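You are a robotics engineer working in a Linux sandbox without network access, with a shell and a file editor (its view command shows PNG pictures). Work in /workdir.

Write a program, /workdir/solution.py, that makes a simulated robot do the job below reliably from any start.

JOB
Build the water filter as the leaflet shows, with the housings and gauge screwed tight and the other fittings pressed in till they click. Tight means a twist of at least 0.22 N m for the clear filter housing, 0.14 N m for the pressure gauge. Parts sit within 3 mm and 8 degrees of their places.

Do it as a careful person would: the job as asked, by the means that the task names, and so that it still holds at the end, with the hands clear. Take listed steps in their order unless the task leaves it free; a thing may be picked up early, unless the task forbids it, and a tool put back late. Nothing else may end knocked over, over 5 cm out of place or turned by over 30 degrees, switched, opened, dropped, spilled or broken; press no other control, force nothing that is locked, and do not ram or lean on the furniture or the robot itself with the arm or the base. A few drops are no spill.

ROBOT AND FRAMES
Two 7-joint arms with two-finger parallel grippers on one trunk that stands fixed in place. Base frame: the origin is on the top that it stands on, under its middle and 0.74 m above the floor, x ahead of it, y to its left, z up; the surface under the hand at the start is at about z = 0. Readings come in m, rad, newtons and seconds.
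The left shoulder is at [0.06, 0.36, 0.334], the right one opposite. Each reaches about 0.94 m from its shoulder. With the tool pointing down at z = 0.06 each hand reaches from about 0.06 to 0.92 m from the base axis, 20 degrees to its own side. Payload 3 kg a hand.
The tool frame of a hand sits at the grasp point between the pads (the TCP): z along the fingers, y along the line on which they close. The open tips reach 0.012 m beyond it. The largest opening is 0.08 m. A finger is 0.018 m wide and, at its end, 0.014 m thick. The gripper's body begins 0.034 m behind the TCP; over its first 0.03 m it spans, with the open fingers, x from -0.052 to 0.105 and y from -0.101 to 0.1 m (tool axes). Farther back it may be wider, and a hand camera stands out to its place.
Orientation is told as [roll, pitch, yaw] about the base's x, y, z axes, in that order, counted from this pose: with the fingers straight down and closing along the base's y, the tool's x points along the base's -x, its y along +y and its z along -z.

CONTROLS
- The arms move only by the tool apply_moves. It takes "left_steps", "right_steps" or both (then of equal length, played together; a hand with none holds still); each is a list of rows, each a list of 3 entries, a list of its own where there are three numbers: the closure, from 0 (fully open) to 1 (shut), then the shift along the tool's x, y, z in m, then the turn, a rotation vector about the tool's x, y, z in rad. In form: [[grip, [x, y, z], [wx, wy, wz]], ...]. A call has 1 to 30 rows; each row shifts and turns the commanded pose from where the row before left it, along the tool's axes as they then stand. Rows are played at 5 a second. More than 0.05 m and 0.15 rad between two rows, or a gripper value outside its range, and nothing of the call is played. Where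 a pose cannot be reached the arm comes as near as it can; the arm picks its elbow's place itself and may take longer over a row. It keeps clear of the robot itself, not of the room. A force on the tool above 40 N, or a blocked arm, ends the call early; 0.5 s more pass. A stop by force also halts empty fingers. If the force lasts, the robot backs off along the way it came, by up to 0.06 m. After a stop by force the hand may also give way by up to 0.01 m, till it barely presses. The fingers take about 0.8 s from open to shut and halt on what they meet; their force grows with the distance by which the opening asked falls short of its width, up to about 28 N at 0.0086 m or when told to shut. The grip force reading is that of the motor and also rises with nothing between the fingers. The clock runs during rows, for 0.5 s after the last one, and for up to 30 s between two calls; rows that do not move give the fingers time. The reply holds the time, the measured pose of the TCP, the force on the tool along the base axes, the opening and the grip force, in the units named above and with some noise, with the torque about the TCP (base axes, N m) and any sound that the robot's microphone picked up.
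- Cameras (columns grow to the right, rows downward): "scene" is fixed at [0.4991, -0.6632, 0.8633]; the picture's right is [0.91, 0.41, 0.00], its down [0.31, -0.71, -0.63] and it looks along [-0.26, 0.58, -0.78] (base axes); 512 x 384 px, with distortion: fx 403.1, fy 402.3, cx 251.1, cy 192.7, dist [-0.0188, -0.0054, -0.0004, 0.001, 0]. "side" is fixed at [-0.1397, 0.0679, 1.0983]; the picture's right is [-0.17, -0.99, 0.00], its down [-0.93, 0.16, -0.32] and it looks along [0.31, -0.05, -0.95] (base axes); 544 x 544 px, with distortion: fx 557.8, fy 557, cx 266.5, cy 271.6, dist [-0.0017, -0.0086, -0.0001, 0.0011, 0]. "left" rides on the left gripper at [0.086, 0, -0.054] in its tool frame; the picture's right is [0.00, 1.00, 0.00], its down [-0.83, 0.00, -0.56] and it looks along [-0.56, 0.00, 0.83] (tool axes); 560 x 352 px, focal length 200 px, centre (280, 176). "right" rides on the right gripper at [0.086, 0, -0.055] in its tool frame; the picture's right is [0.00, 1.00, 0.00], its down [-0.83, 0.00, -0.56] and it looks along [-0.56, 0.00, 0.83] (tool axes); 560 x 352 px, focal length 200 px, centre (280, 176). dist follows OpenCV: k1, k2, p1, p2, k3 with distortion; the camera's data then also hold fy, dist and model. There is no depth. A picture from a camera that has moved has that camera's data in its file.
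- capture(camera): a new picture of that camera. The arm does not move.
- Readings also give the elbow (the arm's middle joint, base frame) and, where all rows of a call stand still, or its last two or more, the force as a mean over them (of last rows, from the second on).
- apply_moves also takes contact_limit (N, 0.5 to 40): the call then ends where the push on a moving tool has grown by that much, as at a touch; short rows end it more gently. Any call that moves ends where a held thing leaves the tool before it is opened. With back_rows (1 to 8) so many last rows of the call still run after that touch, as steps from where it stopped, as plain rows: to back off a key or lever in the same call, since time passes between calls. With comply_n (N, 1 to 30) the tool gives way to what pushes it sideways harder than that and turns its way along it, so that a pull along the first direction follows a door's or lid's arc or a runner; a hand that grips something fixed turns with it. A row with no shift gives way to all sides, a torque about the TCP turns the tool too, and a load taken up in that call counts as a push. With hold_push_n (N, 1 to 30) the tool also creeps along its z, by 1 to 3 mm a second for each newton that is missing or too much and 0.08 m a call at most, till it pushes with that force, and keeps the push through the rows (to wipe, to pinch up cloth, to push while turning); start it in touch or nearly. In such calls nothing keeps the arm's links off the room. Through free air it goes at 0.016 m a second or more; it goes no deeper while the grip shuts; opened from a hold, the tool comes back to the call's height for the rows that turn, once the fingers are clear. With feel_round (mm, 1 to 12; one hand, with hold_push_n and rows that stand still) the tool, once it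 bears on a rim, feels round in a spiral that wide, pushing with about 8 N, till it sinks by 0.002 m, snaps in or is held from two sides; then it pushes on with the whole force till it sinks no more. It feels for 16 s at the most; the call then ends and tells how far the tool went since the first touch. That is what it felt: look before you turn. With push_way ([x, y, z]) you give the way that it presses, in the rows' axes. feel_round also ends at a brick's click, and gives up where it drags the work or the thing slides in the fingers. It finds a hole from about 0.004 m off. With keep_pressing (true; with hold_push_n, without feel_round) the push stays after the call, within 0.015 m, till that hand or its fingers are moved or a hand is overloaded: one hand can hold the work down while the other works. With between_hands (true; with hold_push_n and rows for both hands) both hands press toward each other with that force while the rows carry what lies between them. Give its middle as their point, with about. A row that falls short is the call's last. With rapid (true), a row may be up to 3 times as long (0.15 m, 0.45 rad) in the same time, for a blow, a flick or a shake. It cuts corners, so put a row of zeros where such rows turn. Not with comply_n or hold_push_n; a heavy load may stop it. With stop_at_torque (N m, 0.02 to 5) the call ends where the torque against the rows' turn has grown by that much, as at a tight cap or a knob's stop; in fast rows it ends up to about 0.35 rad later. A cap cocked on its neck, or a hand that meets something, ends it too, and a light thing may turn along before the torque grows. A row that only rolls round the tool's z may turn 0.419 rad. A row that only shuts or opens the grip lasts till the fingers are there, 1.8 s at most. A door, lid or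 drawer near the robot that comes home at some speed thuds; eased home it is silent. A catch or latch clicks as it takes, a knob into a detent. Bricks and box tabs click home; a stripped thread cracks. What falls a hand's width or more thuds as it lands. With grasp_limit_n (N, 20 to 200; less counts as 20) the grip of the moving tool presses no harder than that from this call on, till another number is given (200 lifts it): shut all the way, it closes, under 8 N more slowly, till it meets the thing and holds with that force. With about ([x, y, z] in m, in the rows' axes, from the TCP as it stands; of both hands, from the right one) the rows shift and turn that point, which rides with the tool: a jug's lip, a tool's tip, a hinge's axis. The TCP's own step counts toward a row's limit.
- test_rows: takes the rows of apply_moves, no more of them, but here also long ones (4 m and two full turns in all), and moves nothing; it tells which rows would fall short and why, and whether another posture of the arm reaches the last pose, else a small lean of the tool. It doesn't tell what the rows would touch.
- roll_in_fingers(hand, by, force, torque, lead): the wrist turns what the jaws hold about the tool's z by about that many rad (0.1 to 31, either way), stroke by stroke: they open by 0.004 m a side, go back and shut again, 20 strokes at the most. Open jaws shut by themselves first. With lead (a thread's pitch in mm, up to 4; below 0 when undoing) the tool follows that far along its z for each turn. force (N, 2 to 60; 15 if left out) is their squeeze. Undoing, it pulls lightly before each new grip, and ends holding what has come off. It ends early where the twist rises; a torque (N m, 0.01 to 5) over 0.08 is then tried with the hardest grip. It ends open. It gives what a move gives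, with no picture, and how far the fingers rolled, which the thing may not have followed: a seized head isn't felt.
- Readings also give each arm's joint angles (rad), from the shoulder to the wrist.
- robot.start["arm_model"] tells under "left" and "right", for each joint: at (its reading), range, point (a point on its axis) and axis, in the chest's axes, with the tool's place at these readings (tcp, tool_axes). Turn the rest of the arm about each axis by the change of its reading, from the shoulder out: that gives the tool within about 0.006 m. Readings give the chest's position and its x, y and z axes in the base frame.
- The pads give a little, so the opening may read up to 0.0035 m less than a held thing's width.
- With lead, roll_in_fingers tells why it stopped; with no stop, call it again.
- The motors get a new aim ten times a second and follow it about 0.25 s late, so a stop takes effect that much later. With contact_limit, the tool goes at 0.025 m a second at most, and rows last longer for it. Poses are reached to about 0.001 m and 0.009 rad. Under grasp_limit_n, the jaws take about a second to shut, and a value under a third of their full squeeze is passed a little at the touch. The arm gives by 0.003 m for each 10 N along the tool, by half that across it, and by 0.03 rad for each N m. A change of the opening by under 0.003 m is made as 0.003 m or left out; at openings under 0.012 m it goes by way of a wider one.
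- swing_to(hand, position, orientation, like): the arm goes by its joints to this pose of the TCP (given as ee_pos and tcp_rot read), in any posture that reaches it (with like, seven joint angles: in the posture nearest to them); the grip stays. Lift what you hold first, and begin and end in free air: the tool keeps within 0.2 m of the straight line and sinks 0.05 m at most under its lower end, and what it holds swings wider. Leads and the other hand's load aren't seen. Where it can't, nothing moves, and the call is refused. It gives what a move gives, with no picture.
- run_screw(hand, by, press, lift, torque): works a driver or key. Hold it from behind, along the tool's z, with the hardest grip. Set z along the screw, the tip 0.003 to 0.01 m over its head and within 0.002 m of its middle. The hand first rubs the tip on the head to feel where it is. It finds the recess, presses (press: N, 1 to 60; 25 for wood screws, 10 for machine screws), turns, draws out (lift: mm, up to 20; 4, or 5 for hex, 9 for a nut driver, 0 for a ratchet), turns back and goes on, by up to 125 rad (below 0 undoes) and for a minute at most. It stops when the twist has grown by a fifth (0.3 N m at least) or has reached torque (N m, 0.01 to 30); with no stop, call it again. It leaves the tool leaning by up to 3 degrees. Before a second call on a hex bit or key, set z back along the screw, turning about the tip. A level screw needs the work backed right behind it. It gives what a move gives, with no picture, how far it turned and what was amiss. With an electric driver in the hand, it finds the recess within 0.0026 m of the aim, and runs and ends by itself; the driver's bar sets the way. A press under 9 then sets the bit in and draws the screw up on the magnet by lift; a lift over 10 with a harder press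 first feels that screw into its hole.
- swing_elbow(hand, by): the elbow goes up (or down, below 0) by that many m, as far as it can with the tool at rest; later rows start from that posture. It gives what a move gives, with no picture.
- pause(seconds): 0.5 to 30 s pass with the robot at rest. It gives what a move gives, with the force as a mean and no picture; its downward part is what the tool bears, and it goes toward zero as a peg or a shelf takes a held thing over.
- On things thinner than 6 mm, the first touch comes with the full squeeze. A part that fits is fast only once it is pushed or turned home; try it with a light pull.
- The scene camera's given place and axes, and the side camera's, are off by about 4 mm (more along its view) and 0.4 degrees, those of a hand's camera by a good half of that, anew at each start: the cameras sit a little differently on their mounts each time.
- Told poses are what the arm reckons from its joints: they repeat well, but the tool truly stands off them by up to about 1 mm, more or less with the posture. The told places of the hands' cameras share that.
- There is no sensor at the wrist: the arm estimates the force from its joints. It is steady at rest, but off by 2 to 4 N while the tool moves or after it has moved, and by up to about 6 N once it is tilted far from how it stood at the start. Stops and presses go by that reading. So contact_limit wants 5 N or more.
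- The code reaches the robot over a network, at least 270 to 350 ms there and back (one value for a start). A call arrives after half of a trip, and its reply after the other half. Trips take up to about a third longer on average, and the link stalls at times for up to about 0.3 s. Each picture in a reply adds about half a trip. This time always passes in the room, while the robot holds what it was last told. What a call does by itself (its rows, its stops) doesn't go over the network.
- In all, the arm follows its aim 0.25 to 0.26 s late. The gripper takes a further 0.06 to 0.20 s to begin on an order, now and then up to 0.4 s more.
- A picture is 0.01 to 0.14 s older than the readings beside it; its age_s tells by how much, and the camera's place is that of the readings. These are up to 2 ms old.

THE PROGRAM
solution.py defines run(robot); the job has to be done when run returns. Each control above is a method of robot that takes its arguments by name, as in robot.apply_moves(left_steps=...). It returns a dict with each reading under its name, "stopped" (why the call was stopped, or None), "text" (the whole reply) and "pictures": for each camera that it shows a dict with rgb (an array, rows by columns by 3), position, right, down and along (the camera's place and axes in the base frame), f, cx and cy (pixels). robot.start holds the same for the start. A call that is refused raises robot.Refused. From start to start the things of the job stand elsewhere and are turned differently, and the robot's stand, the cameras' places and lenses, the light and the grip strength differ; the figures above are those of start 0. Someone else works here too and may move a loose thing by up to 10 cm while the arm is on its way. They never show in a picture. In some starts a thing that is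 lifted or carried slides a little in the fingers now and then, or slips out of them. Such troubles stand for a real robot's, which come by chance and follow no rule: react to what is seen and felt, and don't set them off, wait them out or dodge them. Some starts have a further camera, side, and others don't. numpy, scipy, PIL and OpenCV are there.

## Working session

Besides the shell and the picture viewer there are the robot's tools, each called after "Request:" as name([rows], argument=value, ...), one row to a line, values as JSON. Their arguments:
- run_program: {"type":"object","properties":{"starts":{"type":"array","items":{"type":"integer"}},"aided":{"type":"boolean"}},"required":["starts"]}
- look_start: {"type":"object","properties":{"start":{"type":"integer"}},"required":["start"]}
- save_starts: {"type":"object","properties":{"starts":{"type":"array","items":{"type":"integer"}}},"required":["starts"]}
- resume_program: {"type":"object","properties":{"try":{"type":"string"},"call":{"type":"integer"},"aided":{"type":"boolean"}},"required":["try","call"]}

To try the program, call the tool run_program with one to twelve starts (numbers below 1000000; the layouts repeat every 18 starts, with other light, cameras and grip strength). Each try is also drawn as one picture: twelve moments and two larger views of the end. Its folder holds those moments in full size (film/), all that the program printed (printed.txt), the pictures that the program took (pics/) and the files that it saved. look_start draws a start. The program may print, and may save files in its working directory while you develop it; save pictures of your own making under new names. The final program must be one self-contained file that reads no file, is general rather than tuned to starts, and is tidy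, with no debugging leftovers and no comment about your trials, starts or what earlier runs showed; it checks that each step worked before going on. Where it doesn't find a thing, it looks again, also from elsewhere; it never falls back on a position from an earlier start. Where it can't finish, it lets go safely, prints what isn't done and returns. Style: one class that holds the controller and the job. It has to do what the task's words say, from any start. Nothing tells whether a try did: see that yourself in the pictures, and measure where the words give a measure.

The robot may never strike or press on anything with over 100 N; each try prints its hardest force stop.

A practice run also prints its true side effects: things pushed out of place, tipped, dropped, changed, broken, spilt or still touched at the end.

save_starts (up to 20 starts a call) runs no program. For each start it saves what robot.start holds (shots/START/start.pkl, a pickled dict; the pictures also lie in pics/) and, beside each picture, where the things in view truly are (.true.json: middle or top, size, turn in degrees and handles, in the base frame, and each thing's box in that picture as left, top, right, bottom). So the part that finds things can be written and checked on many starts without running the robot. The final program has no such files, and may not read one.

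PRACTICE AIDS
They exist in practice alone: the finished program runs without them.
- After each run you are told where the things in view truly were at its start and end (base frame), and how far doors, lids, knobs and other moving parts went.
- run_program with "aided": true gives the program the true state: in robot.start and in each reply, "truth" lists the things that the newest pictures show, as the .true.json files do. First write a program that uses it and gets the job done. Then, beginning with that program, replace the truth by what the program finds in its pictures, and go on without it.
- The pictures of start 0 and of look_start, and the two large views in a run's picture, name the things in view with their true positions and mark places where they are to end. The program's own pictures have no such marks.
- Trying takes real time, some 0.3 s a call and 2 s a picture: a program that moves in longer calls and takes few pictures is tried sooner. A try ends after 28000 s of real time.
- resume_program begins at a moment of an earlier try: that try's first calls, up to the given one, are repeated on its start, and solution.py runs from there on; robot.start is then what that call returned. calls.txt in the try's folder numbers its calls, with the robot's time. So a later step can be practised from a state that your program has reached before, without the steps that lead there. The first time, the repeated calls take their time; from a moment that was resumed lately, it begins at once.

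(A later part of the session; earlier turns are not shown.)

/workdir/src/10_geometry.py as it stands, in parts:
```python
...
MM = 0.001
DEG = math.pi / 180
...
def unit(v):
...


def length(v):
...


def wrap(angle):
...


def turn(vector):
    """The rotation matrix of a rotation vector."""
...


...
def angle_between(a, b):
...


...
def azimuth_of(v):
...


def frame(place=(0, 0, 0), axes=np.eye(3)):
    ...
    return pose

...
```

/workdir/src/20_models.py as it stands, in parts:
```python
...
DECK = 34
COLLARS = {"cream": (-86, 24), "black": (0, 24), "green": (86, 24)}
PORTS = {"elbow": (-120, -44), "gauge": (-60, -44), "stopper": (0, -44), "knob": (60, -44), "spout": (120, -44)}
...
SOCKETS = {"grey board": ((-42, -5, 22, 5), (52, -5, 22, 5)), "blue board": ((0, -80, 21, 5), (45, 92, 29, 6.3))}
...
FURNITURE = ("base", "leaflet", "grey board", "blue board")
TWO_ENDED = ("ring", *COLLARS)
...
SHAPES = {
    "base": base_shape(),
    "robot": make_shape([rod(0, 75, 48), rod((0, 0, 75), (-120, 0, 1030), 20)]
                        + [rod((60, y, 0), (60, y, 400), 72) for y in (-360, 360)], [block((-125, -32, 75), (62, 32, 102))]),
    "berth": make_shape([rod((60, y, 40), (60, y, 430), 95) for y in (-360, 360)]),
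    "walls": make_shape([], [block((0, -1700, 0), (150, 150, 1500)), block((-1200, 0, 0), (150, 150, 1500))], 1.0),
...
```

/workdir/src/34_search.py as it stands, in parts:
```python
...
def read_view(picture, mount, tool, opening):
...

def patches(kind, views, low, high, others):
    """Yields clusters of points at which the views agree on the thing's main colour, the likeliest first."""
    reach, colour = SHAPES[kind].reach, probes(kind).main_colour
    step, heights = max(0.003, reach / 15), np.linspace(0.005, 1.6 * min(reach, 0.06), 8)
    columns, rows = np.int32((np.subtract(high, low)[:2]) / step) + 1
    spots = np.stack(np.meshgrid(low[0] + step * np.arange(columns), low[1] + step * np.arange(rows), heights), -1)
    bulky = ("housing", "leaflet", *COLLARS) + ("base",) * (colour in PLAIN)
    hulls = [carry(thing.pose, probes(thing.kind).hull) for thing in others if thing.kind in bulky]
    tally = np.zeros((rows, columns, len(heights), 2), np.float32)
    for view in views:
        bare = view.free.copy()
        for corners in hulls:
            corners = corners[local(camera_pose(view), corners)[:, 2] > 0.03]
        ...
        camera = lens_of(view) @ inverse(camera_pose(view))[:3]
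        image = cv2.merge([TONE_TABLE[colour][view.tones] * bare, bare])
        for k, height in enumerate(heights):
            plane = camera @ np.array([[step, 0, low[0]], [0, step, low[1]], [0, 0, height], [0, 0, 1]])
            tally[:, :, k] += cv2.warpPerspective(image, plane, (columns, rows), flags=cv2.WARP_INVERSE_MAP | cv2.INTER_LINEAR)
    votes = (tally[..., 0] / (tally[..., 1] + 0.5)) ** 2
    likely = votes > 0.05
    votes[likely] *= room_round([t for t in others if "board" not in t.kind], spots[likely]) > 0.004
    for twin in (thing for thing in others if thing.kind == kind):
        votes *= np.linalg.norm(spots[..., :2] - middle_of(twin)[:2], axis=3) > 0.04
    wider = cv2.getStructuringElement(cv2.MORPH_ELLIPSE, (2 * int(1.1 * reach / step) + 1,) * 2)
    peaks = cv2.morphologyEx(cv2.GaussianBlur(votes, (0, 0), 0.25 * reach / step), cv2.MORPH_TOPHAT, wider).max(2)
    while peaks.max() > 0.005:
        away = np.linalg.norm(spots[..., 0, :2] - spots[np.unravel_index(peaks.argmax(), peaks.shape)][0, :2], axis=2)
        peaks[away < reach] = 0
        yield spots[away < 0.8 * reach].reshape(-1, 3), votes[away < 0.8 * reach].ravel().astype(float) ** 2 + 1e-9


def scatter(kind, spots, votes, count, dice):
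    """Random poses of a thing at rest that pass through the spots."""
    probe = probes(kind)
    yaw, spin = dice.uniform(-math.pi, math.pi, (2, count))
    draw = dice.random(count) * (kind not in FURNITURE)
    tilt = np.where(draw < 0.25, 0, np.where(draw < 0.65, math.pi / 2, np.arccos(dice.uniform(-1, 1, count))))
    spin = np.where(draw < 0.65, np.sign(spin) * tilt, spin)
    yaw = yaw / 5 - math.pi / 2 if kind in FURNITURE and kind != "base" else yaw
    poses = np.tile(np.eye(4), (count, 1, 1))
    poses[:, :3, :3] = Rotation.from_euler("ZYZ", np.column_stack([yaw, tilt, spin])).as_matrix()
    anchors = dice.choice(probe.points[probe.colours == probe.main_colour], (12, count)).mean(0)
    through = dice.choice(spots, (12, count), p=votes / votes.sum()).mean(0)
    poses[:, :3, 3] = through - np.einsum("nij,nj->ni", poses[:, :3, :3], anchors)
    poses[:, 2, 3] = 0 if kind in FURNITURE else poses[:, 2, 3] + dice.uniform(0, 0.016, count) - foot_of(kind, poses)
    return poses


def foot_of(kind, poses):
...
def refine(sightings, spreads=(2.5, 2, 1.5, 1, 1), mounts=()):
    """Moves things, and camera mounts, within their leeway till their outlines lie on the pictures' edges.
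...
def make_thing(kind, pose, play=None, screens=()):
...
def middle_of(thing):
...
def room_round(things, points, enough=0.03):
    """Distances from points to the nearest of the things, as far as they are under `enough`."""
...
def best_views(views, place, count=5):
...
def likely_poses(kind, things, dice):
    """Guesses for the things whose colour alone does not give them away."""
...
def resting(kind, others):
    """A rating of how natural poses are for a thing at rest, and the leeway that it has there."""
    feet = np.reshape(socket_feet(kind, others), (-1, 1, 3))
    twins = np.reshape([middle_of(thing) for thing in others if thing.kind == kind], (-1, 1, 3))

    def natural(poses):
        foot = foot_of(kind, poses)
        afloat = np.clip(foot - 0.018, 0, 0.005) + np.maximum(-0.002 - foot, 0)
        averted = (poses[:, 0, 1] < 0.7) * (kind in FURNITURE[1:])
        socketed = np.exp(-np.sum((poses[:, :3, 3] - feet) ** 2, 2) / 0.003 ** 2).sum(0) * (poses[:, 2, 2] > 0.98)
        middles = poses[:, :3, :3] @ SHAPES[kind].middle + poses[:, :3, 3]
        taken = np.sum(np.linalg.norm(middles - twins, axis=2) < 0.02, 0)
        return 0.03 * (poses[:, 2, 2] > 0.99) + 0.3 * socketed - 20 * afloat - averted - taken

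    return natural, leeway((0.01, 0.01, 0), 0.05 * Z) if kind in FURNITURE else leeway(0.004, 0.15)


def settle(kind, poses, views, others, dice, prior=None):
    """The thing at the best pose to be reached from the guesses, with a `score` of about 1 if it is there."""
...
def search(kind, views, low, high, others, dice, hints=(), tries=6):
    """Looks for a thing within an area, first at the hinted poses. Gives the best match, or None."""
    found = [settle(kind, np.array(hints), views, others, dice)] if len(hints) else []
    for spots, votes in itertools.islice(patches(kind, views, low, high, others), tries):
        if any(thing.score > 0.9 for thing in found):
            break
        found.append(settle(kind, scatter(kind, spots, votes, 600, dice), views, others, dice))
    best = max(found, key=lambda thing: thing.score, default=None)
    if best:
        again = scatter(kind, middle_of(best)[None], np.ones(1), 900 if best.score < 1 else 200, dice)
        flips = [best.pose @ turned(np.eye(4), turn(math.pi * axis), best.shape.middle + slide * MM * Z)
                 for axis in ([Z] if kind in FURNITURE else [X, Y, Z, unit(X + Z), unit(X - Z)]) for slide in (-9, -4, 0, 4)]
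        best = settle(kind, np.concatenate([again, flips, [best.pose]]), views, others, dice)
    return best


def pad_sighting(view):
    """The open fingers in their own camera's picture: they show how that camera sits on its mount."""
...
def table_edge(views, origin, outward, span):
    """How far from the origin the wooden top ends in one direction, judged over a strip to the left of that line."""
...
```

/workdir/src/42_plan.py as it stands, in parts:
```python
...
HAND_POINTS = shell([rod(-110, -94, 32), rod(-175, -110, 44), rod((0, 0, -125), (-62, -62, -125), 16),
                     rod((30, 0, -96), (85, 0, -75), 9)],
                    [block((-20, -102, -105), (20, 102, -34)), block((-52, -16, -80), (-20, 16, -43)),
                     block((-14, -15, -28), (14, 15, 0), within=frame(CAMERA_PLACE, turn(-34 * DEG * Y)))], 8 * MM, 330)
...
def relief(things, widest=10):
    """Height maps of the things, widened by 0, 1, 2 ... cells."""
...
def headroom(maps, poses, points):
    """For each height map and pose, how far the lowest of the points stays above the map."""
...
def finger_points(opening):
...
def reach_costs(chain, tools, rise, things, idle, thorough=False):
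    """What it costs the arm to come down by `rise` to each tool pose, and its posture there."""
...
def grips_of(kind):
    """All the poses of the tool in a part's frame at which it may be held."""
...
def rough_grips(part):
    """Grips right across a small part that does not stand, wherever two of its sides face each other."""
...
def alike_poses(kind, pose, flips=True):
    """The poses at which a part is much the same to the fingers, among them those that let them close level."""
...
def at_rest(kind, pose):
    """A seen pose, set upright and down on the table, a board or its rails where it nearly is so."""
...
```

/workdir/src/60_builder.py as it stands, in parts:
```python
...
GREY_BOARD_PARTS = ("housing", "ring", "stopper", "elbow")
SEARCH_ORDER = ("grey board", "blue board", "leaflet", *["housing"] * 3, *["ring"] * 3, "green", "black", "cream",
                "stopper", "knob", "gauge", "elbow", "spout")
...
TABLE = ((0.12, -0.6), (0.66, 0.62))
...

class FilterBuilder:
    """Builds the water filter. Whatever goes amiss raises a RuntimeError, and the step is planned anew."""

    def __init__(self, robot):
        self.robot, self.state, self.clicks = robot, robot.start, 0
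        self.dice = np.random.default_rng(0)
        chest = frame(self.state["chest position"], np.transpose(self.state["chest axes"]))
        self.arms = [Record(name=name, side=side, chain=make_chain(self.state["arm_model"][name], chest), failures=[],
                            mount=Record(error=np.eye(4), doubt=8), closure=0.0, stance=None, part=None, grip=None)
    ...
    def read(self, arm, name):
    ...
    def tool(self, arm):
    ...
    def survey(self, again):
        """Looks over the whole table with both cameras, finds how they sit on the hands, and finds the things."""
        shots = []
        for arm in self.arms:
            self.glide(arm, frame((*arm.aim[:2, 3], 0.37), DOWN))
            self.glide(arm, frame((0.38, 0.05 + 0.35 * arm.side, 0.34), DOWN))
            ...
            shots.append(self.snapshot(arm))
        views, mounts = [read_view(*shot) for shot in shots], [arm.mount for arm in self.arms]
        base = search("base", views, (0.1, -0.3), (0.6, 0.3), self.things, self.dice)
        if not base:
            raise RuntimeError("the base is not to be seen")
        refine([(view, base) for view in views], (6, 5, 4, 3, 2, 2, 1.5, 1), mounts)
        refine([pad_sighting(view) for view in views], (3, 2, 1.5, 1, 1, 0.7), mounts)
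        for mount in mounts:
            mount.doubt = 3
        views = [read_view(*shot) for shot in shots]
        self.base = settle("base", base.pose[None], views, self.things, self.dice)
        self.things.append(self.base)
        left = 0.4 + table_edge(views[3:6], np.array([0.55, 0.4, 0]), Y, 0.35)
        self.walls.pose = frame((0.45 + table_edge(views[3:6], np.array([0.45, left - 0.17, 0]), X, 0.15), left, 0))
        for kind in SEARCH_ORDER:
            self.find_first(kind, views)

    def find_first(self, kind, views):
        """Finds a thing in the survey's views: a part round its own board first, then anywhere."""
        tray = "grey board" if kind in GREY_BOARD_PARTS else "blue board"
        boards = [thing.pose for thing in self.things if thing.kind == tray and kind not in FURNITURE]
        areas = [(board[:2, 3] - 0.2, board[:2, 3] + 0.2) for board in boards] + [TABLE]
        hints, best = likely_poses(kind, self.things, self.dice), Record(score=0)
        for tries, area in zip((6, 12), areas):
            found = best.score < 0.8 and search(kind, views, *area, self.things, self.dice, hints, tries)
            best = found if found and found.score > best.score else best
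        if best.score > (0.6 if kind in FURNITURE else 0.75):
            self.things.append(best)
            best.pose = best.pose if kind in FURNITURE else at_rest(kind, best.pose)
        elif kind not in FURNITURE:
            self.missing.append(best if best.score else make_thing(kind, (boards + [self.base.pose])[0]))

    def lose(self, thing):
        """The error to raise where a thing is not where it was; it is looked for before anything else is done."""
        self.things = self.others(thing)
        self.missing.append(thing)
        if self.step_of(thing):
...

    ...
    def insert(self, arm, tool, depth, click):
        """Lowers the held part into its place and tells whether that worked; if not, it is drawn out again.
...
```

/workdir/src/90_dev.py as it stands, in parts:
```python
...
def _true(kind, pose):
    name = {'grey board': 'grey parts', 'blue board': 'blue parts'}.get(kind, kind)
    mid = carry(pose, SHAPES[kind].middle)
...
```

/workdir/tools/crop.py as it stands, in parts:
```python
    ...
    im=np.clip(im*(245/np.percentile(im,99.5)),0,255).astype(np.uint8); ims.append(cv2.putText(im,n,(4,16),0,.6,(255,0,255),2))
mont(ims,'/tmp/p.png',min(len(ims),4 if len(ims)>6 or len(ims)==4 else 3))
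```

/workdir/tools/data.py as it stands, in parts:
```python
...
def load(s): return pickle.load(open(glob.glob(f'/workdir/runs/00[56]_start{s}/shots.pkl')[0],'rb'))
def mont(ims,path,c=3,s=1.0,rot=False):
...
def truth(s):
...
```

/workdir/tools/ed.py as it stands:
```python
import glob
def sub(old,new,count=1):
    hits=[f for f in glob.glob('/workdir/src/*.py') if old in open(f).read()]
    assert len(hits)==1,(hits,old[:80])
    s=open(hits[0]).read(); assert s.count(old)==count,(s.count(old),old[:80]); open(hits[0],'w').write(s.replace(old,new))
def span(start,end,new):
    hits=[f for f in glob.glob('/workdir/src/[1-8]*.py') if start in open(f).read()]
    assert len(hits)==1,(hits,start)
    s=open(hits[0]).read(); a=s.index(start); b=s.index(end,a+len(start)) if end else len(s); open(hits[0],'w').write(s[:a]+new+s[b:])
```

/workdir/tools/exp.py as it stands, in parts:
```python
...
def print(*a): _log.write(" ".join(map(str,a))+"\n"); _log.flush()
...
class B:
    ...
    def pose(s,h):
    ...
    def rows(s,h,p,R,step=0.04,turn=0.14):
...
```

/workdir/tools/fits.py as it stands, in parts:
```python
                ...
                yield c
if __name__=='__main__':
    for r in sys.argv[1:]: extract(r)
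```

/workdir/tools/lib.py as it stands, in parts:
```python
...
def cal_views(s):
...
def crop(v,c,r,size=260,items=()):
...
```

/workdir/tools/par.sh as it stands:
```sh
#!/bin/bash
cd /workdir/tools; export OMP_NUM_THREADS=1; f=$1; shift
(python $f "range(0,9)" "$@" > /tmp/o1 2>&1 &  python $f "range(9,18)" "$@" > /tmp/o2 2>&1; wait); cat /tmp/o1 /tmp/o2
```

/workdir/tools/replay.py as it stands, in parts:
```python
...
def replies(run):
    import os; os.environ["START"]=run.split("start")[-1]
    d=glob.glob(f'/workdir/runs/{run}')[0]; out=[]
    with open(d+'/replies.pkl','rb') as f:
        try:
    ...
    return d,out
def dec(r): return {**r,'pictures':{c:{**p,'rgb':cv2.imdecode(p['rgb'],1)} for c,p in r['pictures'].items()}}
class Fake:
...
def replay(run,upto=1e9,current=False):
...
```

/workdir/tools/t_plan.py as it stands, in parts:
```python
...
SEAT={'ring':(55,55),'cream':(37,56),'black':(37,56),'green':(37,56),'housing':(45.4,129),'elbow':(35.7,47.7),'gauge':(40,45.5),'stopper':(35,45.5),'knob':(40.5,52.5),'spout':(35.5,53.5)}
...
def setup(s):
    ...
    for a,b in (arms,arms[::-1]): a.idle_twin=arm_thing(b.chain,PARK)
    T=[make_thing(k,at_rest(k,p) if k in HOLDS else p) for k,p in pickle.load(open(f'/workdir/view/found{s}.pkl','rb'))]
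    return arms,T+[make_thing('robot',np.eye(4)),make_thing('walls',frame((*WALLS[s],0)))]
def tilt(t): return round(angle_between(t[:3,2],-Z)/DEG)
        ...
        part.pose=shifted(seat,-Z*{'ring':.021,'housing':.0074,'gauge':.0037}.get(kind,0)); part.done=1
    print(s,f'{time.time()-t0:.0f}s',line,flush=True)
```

```bash
cd /workdir/tools && export OMP_NUM_THREADS=1 && python - <<'E'
from ed import *
sub('SEARCH_ORDER = ("grey board", "blue board",','SEARCH_ORDER = ("blue board", "grey board",')
sub('''def patches(kind,''','''def floor_under(points, things):
    """The height of the base's deck for points over it, else that of the table."""
    bases = [thing for thing in things if thing.kind == "base"]
    return DECK * MM * (room_round(bases, points * (1, 1, 0) + 0.02 * Z, 0.005) < 0.005)


def patches(kind,''')
sub('''    step, heights = max(0.003, reach / 15), np.linspace(0.005, 1.6 * min(reach, 0.06), 8)
''','''    step, top = max(0.003, reach / 15), 1.6 * min(reach, 0.06)
    heights = np.arange(0.005, top + DECK * MM * (kind not in FURNITURE), top / 8)
''')
sub('''    for twin in (thing for thing in others if thing.kind == kind):
        votes *= np.linalg.norm(spots[..., :2] - middle_of(twin)[:2], axis=3) > 0.04
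''','''    votes[likely] *= spots[likely][:, 2] < floor_under(spots[likely], others) + top
    for twin in twins_of(kind, others):
        votes *= np.linalg.norm(spots[..., :2] - twin[:2], axis=3) > (0.14 if kind in SOCKETS else 0.04)
''')
sub('''def patches(kind,''','''def twins_of(kind, things):
    """The middles of the known things that could be taken for one of this kind."""
    return [middle_of(thing) for thing in things if thing.kind == kind or {thing.kind, kind} == set(SOCKETS)]


def patches(kind,''')
sub('def scatter(kind, spots, votes, count, dice):','def scatter(kind, spots, votes, count, others, dice):')
sub('''    poses[:, 2, 3] = 0 if kind in FURNITURE else poses[:, 2, 3] + dice.uniform(0, 0.016, count) - foot_of(kind, poses)
''','''    poses[:, 2, 3] += floor_under(through, others) + dice.uniform(0, 0.016, count) - foot_of(kind, poses)
    poses[:, 2, 3] *= kind not in FURNITURE
''')
sub('scatter(kind, spots, votes, 600, dice)','scatter(kind, spots, votes, 600, others, dice)')
sub('900 if best.score < 1 else 200, dice)','900 if best.score < 1 else 200, others, dice)')
span('    twins = np.reshape([middle_of','    return natural,','''    twins = np.reshape(twins_of(kind, others), (-1, 1, 3))
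    apart = 0.22 if kind in SOCKETS else 0.02 if kind == "ring" else 0.045

    def natural(poses):
        foot, middles = foot_of(kind, poses), poses[:, :3, :3] @ SHAPES[kind].middle + poses[:, :3, 3]
        floor, upright = floor_under(middles, others), poses[:, 2, 2] > 0.98
        afloat = np.clip(foot - floor - 0.018, 0, 0.005) + np.maximum(-0.002 - foot, 0)
        averted = (poses[:, 0, 1] < 0.7) * (kind in FURNITURE[1:])
        propped = (middles[:, 2] > floor + 0.04) * ~upright * (kind == "spout")
        socketed = np.exp(-np.sum((poses[:, :3, 3] - feet) ** 2, 2) / 0.003 ** 2).sum(0) * upright
        taken = np.sum(np.linalg.norm(middles - twins, axis=2) < apart, 0)
        return 0.03 * (poses[:, 2, 2] > 0.99) + 0.3 * socketed - 0.4 * propped - 20 * afloat - averted - taken

''')
sub('''for slide in (-9, -4, 0, 4)]''','''
                 for slide in (-14, -9, -4, 0, 4)]''')
sub('unit(X - Z)]) \n','unit(X - Z)])\n')
span('''        views, mounts = [read_view(*shot)''','    def lose(','''        views, mounts = [read_view(*shot) for shot in shots], [arm.mount for arm in self.arms]
        self.things, self.missing = self.things[:1], []
        base = search("base", views, (0.1, -0.3), (0.6, 0.3), self.things, self.dice)
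        if not base or base.score < 0.45:
            raise RuntimeError("the base is not to be seen")
        refine([(view, base) for view in views], (6, 5, 4, 3, 2, 2, 1.5, 1), mounts)
        refine([pad_sighting(view) for view in views], (3, 2, 1.5, 1, 1, 0.7), mounts)
        for mount in mounts:
            mount.doubt = 3
        views = [read_view(*shot) for shot in shots]
        self.things.append(settle("base", base.pose[None], views, self.things, self.dice))
        left = 0.4 + table_edge(views[3:6], np.array([0.55, 0.4, 0]), Y, 0.35)
        self.walls.pose = frame((0.45 + table_edge(views[3:6], np.array([0.45, left - 0.17, 0]), X, 0.15), left, 0))
        for kind in SEARCH_ORDER:
            self.find_first(kind, views, again)
        self.base = self.things[1]

    def find_first(self, kind, views, again):
        """Finds a thing in the survey's views: a part round its own board first, then anywhere."""
        tray = "grey board" if kind in GREY_BOARD_PARTS else "blue board"
        boards = [thing.pose for thing in self.things if thing.kind == tray and kind not in FURNITURE]
        areas = [(board[:2, 3] - 0.2, board[:2, 3] + 0.2) for board in boards] + [TABLE]
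        hints, best = likely_poses(kind, self.things, self.dice), Record(score=0)
        for tries, area in zip((6, 12), areas):
            found = best.score < 0.8 and search(kind, views, *area, self.things, self.dice, hints, tries)
            best = found if found and found.score > best.score else best
        if best.score > 0.75 - 0.1 * again * (kind in FURNITURE):
            self.things.append(best)
            best.pose = best.pose if kind in FURNITURE else at_rest(kind, best.pose)
        elif kind in FURNITURE:
            raise RuntimeError(f"the {kind} is not to be seen")
        else:
            self.missing.append(best if best.score else make_thing(kind, boards[0]))

''')
E
cat > t_find.py <<'E'
"""t_find.py range [seed] [runs]: the builder's survey on recorded pictures (005/006 by layout, or the given runs)"""
import sys,time,glob,os
from lib import *
import replay
G={}
for f in sorted(glob.glob('/workdir/src/[1-6]*.py')): exec(compile(open(f).read(),f,'exec'),G)
NAMES={'grey board':'grey parts','blue board':'blue parts'}
def shots_of(s):
    if isinstance(s,int): d=load(s); return d['start'],[(x['pic'],x['read']) for x in d['shots']]
    R=replay.replies(s)[1]; out=[]
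    for n,k,r in R[:60]:
        if n=='capture': out.append((list(replay.dec(r)['pictures'].values())[0],last))
        else: last=r
    return R[0][2],out[:12]
def one(s,seed):
    start,shots=shots_of(s); b=G['FilterBuilder'](Record(start=start)); b.dice=np.random.default_rng(seed); it=iter(shots); t0=time.time()
    lay=s if isinstance(s,int) else int(s.split('start')[1])%18
    def snap(arm): p,b.state=next(it); return p,arm.mount,b.tool(arm),float(b.read(arm,'opening'))
    b.snapshot=snap; b.glide=lambda *a,**k:0; line=''
    try: b.survey(0)
    except RuntimeError as e: line+=' '+str(e)
    T=truth(lay); used=[]; mid=middle_of
    for t in b.things[1:]:
        c=min([c for c in T if NAMES.get(t.kind,t.kind) in c['name'] and not any(u['name']==c['name'] and length(np.subtract(u['centre'],c['centre']))<.02 for u in used)],key=lambda c:length(c['centre']-mid(t))); used.append(c)
        e=length(c['centre']-mid(t))*1000,angle_between(t.pose[:3,2],Z)/DEG-c['tilt'],wrap(azimuth_of(t.pose[:3,0])-c['yaw']*DEG)/DEG*(t.shape.reach>.12)
        if t.kind in TWO_ENDED: e=e[0],min(abs(e[1]),abs(180-e[1]-2*c['tilt'])),0
        if e[0]>4+2*(t.kind=='spout') or 8<abs(e[1]) or abs(e[2])>3: line+=f' BAD:{t.kind}[{t.score:.2f} d%.0f t%.0f y%.0f]'%e
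        elif t.score<0.85: line+=f' {t.kind} {t.score:.2f}'
    print(s,f'{time.time()-t0:.0f}s',line,*['MISSING:'+t.kind for t in b.missing],flush=True)
    if isinstance(s,int) and os.environ.get('SAVE'): pickle.dump([(k.kind,k.pose) for k in b.things[1:]],open(f'/workdir/view/found{s}.pkl','wb'))
if __name__=='__main__':
    runs=sorted(os.path.basename(d) for d in glob.glob('/workdir/runs/'+sys.argv[3])) if len(sys.argv)>3 else None
    r=eval(sys.argv[1])
    for s in (runs[bool(r[0])::2] if runs else r): one(s,int(sys.argv[2]) if len(sys.argv)>2 else 0)
E
time ./par.sh t_find.py 0 | paste -sd'|' ; ./par.sh t_find.py 0 "018*" | paste -sd'|'
```

```text
0 27s |1 25s |2 42s |3 31s |4 23s |5 28s  MISSING:housing|6 16s |7 27s |8 23s |9 33s |10 30s |11 36s |12 31s  stopper 0.81|13 33s  grey board 0.85|14 25s |15 19s |16 24s |17 25s 
018_start1 22s |018_start13 27s |018_start16 19s |018_start7 21s |018_start12 25s  stopper 0.84|018_start15 24s |018_start2 21s |018_start8 23s 
real	4m19.148s
user	5m31.064s
sys	0m1.551s
```

```bash
cd /workdir/tools && export OMP_NUM_THREADS=1 && time ./par.sh t_plan.py | sed -E 's/ [a-z]{2}:( |$)/ /g; s/ [a-z]{2}:( |$)/ /g; s/ [a-z]{2}:( |$)/ /g' ; cat top.py
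```

```text
0 23s  ri:R45/45=9~ ri:R45/45=14*~ el:XXXXX ga:R51/0=12*S>L30/30=4 st:R30/30=8 kn:L8/0=13*>R15/75=9 
1 22s  ho: ho:L12/0=9>L15/75=5 el:L47/42=11S>L30/30=3 
2 18s  ho: el:L45/45=19*~S>L45/45=4 
3 37s  ho: ho:R30/90=17*~ el:L11/12=26*>L48/42=20*S>R15/15=6 
4 21s  ri:L45/45=6~ el:L26/66=42*S>L48/48=31*P>R84/84=22* 
5 29s  ho:L1/0=9~P>L15/75=5 ho:XXXXX el:L32/60=12*S>L30/30=4 
6 31s  ri:L45/45=8~ ri:R15/15=9*~ ho:L1/90=7~ ho:L15/90=10~ el:L54/36=15*S>R15/15=7* 
7 17s  ho: el:R15/74=14*~P>R45/45=4 
8 14s  ho: ho:R19/15=10~P>L45/45=5 el:L9/60=11S>R15/15=5 
9 38s  ho: el:R0/0=20*>L30/60=14*S>R36/36=4 kn:L39/60=12*~>R30/30=2 
10 29s  ri:R45/45=7~ ho:L22/75=8 el:L28/60=13*S>R30/30=2 kn:R50/75=13*~ 
11 27s  ho: el:R5/0=29*>L30/60=14*S>L30/30=5 
12 19s  ho: ho:L15/75=6 el:L32/60=17*~S>R30/30=2 st:R9/75=8 
13 19s  ri:L45/45=7~ ri:R15/15=11~ el:L25/66=16*S>L30/30=5 
14 9s  ho: el:XXXXX 
15 26s  ho: el:R31/60=14*S>L45/45=5 
16 14s  ho: el:L32/60=10S>R30/30=2 
17 34s  ho:L2/0=8P>R15/75=5 ho:L2/0=8~P>L15/75=5 el:L28/66=16*S>L45/45=4 
import sys
from lib import *
COL={**PAL,None:(200,200,200),'steel':(160,160,190)}
def topview(things,k=420,extra=()):
    im=np.full((int(.85*k),int(1.2*k),3),(90,60,30),np.uint8)
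    P=[];C=[]
    for kind,pose in things:
        sk=SK.setdefault(kind,None) or skin(SHAPES[kind],int(300+60000*SHAPES[kind].reach**1.2)); SK[kind]=sk
        P.append(carry(pose,sk.points)); C+=[COL[c] for c in sk.colours]
    for p,c in extra: P.append(p); C+=[c]*len(p)
    P=np.vstack(P); C=np.array(C); o=np.argsort(P[:,2]); P=P[o]; C=C[o]
    r=((.8-P[:,0])*k).astype(int); c=((.6-P[:,1])*k).astype(int); ok=(r>=0)&(r<im.shape[0]-1)&(c>=0)&(c<im.shape[1]-1)
    for a in (0,1):
        for b in (0,1): im[r[ok]+a,c[ok]+b]=C[ok]
    return im
SK={}
if __name__=='__main__':
    ims=[]
    for s in eval(sys.argv[1]):
        im=topview(pickle.load(open(f'/workdir/view/found{s}.pkl','rb'))+[('robot',np.eye(4))]); cv2.putText(im,str(s),(5,25),0,.9,(255,255,0),2); ims.append(im)
    mont(ims,'/workdir/view/a.png',4)
real	3m36.205s
user	6m31.138s
sys	0m2.527s
```

```bash
cd /workdir/tools && export OMP_NUM_THREADS=1 && python top.py "[0,4,5,14,3,9,11,7]" && cat > /tmp/c4.py <<'E'
import sys; sys.path.insert(0,'/workdir/tools')
from lib import *
ims=[]
for s,name in ((0,'elbow'),(4,'elbow'),(14,'elbow'),(5,'housing'),(3,'elbow'),(11,'elbow')):
    W,_=cal_views(s); T=[t for t in truth(s) if name in t['name']]
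    t=max(T,key=lambda t:t['centre'][0]); print(s,t['centre'],t['yaw'],t['tilt']); c=np.array(t['centre'])
    for v in best_views(W,c,2): ims.append(cv2.putText(crop(v,c,0.13,330),str(s),(4,20),0,.7,(255,255,0),2))
mont(ims,'/tmp/p.png',4)
E
python /tmp/c4.py
```

```text
0 [0.284, 0.368, 0.016] 63.0 90
4 [0.333, 0.45, 0.016] -87.0 90
14 [0.496, 0.289, 0.012] 54.0 97
5 [0.567, 0.282, 0.028] -1.0 90
3 [0.362, 0.488, 0.016] -49.0 90
11 [0.353, 0.171, 0.016] 128.0 90
```

View /workdir/view/a.png

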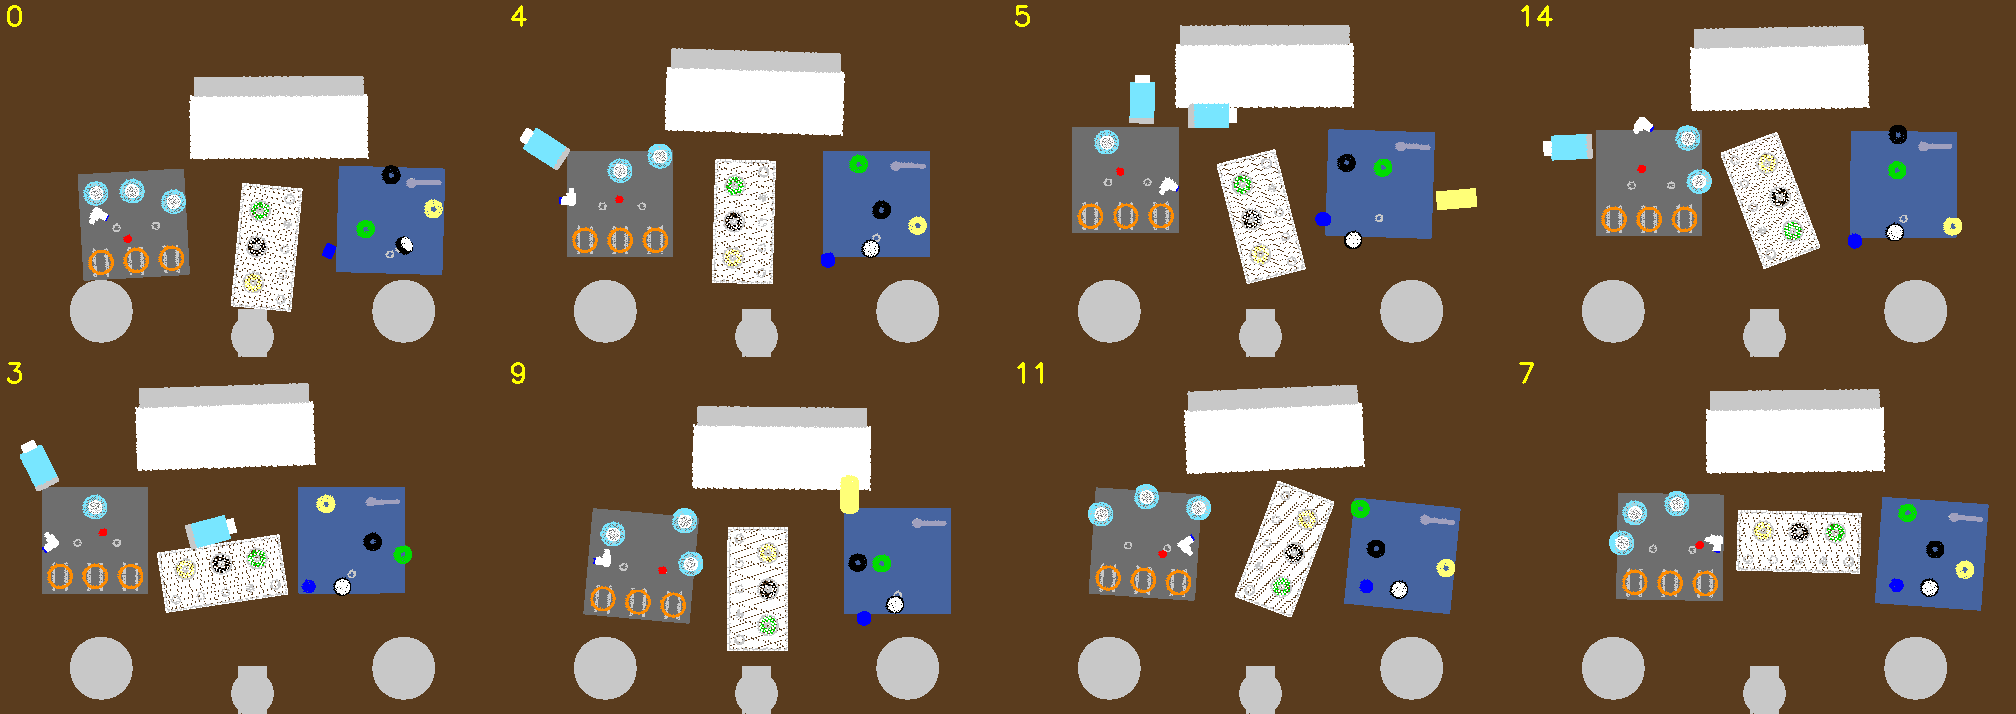

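View /tmp/p.png

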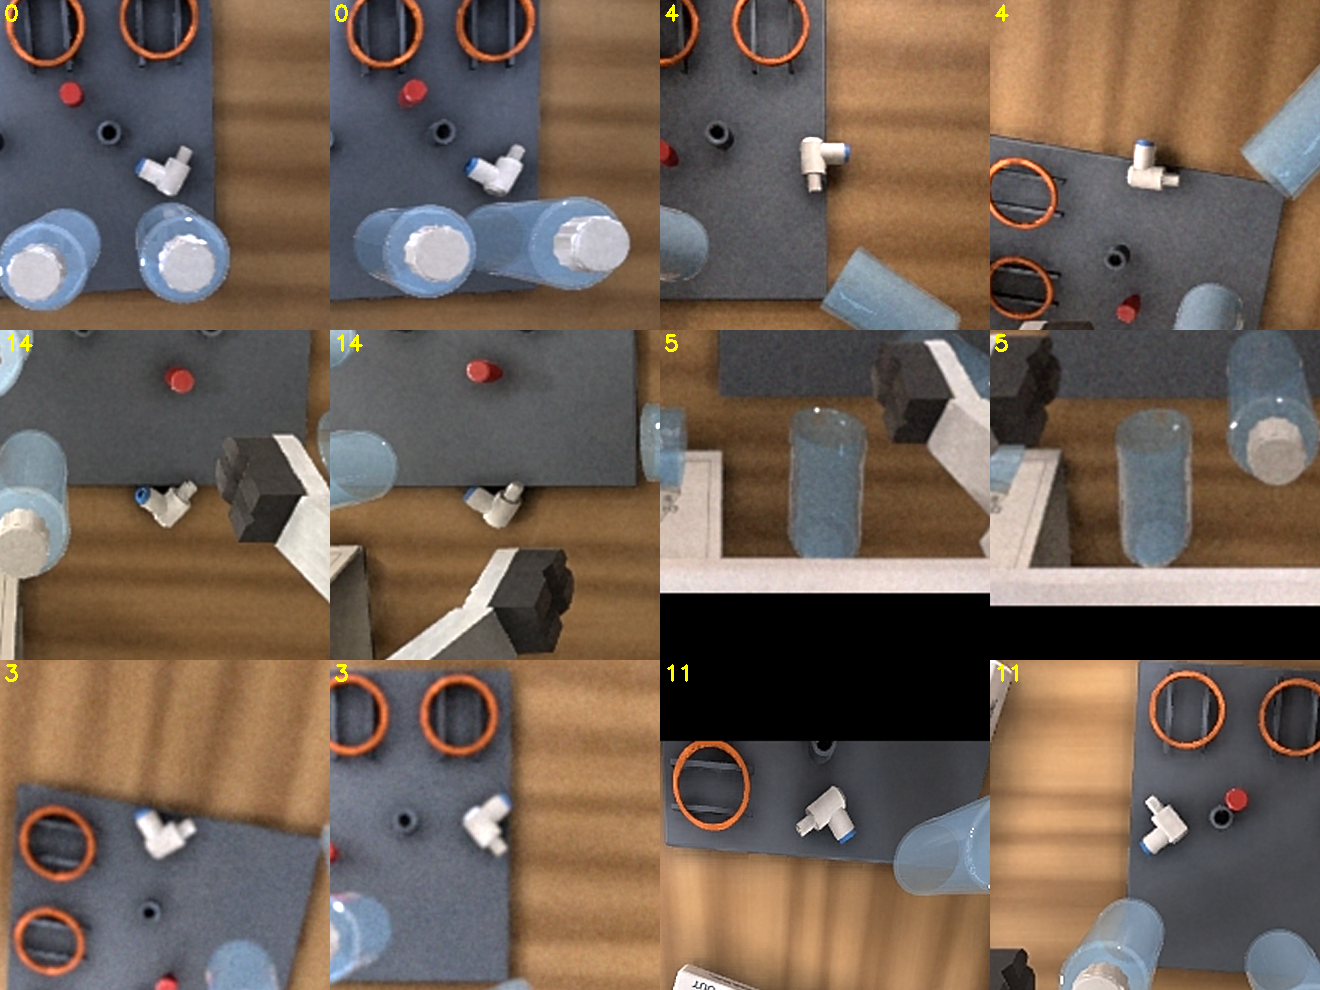

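```bash
cd /workdir/tools && export OMP_NUM_THREADS=1 && cat > why.py <<'E'
"""why.py layouts kind n : clearances (hand/other, hand/own, shut fingers, open fingers, fingers/own) and reach costs, at the part and at its seat"""
from t_plan import *
def before(s,kind):
    arms,T=setup(s); order=list(SEAT); base=T[0]
    T=[t for t in T if t.kind not in order[:order.index(kind)]]
    for k,xy in [('housing',c) for c in COLLARS.values()]+list(COLLARS.items())+list(PORTS.items()):
        if order.index(k)<order.index(kind): T.append(make_thing(k,base.pose@frame(np.array((*xy,SEAT[k][0]-7*(k=='housing')))*MM,turn(Z*math.pi*(k=='elbow')))))
    return arms,T
def why(arms,O,part,n):
    kind=part.kind; maps=relief(O+[make_thing('berth',np.eye(4))]); own=relief([part],2); rows=[]
    print(kind,'at',middle_of(part)*1000,'up',part.pose[2,:3],'foot',round(foot_of(kind,part.pose)*1000,1))
    for n_,g in enumerate(grips_of(kind)+rough_grips(part)):
        tools=alike_poses(kind,part.pose)@g.pose; tools=tools[(tools[:,2,2]<.1)&(abs(tools[:,2,1])<.6)]
        if not len(tools): continue
        f=finger_points(g.width+2*MM*g.gaps[-1])
        R=np.array([headroom([maps[2]],tools,HAND_POINTS)[0]-.0021,headroom([own[2]],tools,HAND_POINTS)[0]-.003,headroom([maps[1]],tools,finger_points(g.width))[0],headroom([maps[1]],tools,f)[0],headroom([own[1]],tools,finger_points(g.width+2*MM*g.gaps[0]))[0]]).T*1000
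        C=np.array([reach_costs(a.chain,tools,.05,O,a.idle_twin,True)[0] for a in arms]).T
        rows+=[(r.min(),n_,'w%.0f'%(g.width*1e3),tilt(t),round(azimuth_of(-t[:3,2])/DEG),round(t[2,1],2),r.round(1),c.round(1)) for r,t,c in zip(R,tools,C)]
    rows.sort(key=lambda r:-r[0])
    for r in rows[:1]+[r for r in rows if np.isfinite(r[-1]).any()][:n]: print('    ',*r[1:])
if __name__=='__main__':
    kind,n=sys.argv[2],int(sys.argv[3])
    for s in eval(sys.argv[1]):
        arms,T=before(s,kind); print('layout',s)
        for part in [t for t in T if t.kind==kind and (len(sys.argv)<5 or eval(sys.argv[4])(t))]: why(arms,[t for t in T if t is not part],part,n)
        if kind in PORTS: why(arms,[t for t in T if t.kind!=kind],make_thing(kind,T[0].pose@frame(np.array((*PORTS[kind],SEAT[kind][0]))*MM,turn(Z*math.pi*(kind=='elbow')))),n)
E
python why.py "[0,4,14]" elbow 3; python why.py "[5]" housing 4 "lambda t:middle_of(t)[1]<.2"
```

```text
layout 0
elbow at [283.69 367.56  16.89] up [-0.07 -1.   -0.04] foot 8.0
     40 w37 13 152 -0.0 [20.6 29.7  5.3  5.3 13.3] [3.5 inf]
     40 w37 13 152 -0.0 [20.6 29.7  5.3  5.3 13.3] [3.5 inf]
     74 w37 13 152 0.0 [20.6 29.3  5.3  5.3 13.3] [ 4. inf]
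     78 w37 47 -28 0.0 [ 8.8 15.9  5.   5.  13. ] [0.1 0.4]
elbow at [ 79.13 -65.5   55.2 ] up [0. 0. 1.] foot 35.7
     35 w37 45 -95 0.0 [33.1 32.2 13.8 22.7 56.7] [inf inf]
     89 w18 15 -5 0.0 [-56.5  26.2   6.6  19.7  53.7] [1.2 3.6]
     100 w18 15 -5 0.0 [-56.5  24.1   6.6  19.7  53.7] [1.2 3.6]
     88 w18 30 -5 0.0 [-63.8  29.    6.   19.7  53.7] [0.2 1.3]
layout 4
elbow at [333.28 450.03  18.03] up [-0.16 -0.99 -0.01] foot 8.0
     40 w37 14 3 -0.0 [43.3 29.7  7.5  7.5 15.3] [1.6 inf]
     40 w37 14 3 -0.0 [43.3 29.7  7.5  7.5 15.3] [1.6 inf]
     74 w37 14 3 0.0 [40.1 29.3  7.5  7.5 15.3] [2.2 inf]
     41 w37 29 3 -0.0 [32.4 22.7  7.4  7.5 15.3] [0.1 inf]
elbow at [142.59 -10.51  55.2 ] up [0. 0. 1.] foot 35.7
     66 w37 60 -92 0.0 [44.9 44.  10.  22.7 56.7] [inf inf]
     70 w37 84 -92 0.0 [ 5.   4.1  9.2 22.7 56.7] [inf  4.]
     18 w37 36 -92 0.0 [-0.2 35.8 10.3 22.7 56.7] [0.8 inf]
     62 w37 36 -92 0.0 [-0.2 35.8 10.3 22.7 56.7] [0.3 inf]
layout 14
elbow at [496.68 289.33  10.89] up [ 0.11 -0.98 -0.14] foot 0.0
     40 w37 7 143 0.0 [39.2 29.  -3.  -3.   4.8] [0.9 1.4]
     40 w37 7 143 0.0 [39.2 29.  -3.  -3.   4.8] [0.9 1.4]
     74 w37 7 143 -0.0 [39.2 29.  -3.  -3.   4.8] [0.1 1.8]
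     116 w48 25 6 0.07 [30.3 23.6 -3.7 -3.4 -0.7] [0.1 inf]
elbow at [429.6   72.91  55.2 ] up [0. 0. 1.] foot 35.7
     35 w37 45 111 0.0 [25.1 32.2 13.8 22.7 56.7] [1.2 2.4]
     35 w37 45 111 0.0 [25.1 32.2 13.8 22.7 56.7] [1.2 2.4]
     79 w37 45 111 0.0 [55.1 62.2 13.8 22.7 56.7] [1.2 0.2]
     80 w37 60 111 0.0 [39.2 44.  10.9 22.7 56.7] [1.3 0.2]
layout 5
housing at [526.19 114.1   27.73] up [ 0.13 -0.99 -0.01] foot 0.0
     57 w55 41 132 -0.5 [ 2.6  1.7  4.2  1.1 -1.8] [1.6 0.2]
     57 w55 41 132 -0.5 [ 2.6  1.7  4.2  1.1 -1.8] [1.6 0.2]
     47 w55 33 153 0.5 [ 3.7  7.1  3.8  0.7 -2.2] [2.3 0.5]
     56 w55 33 153 -0.5 [ 8.   7.1  3.8  0.7 -2.2] [2.2 0.3]
     49 w55 34 -150 0.5 [ 7.4  5.6  3.7  0.7 -2.3] [0.5 1.4]
```

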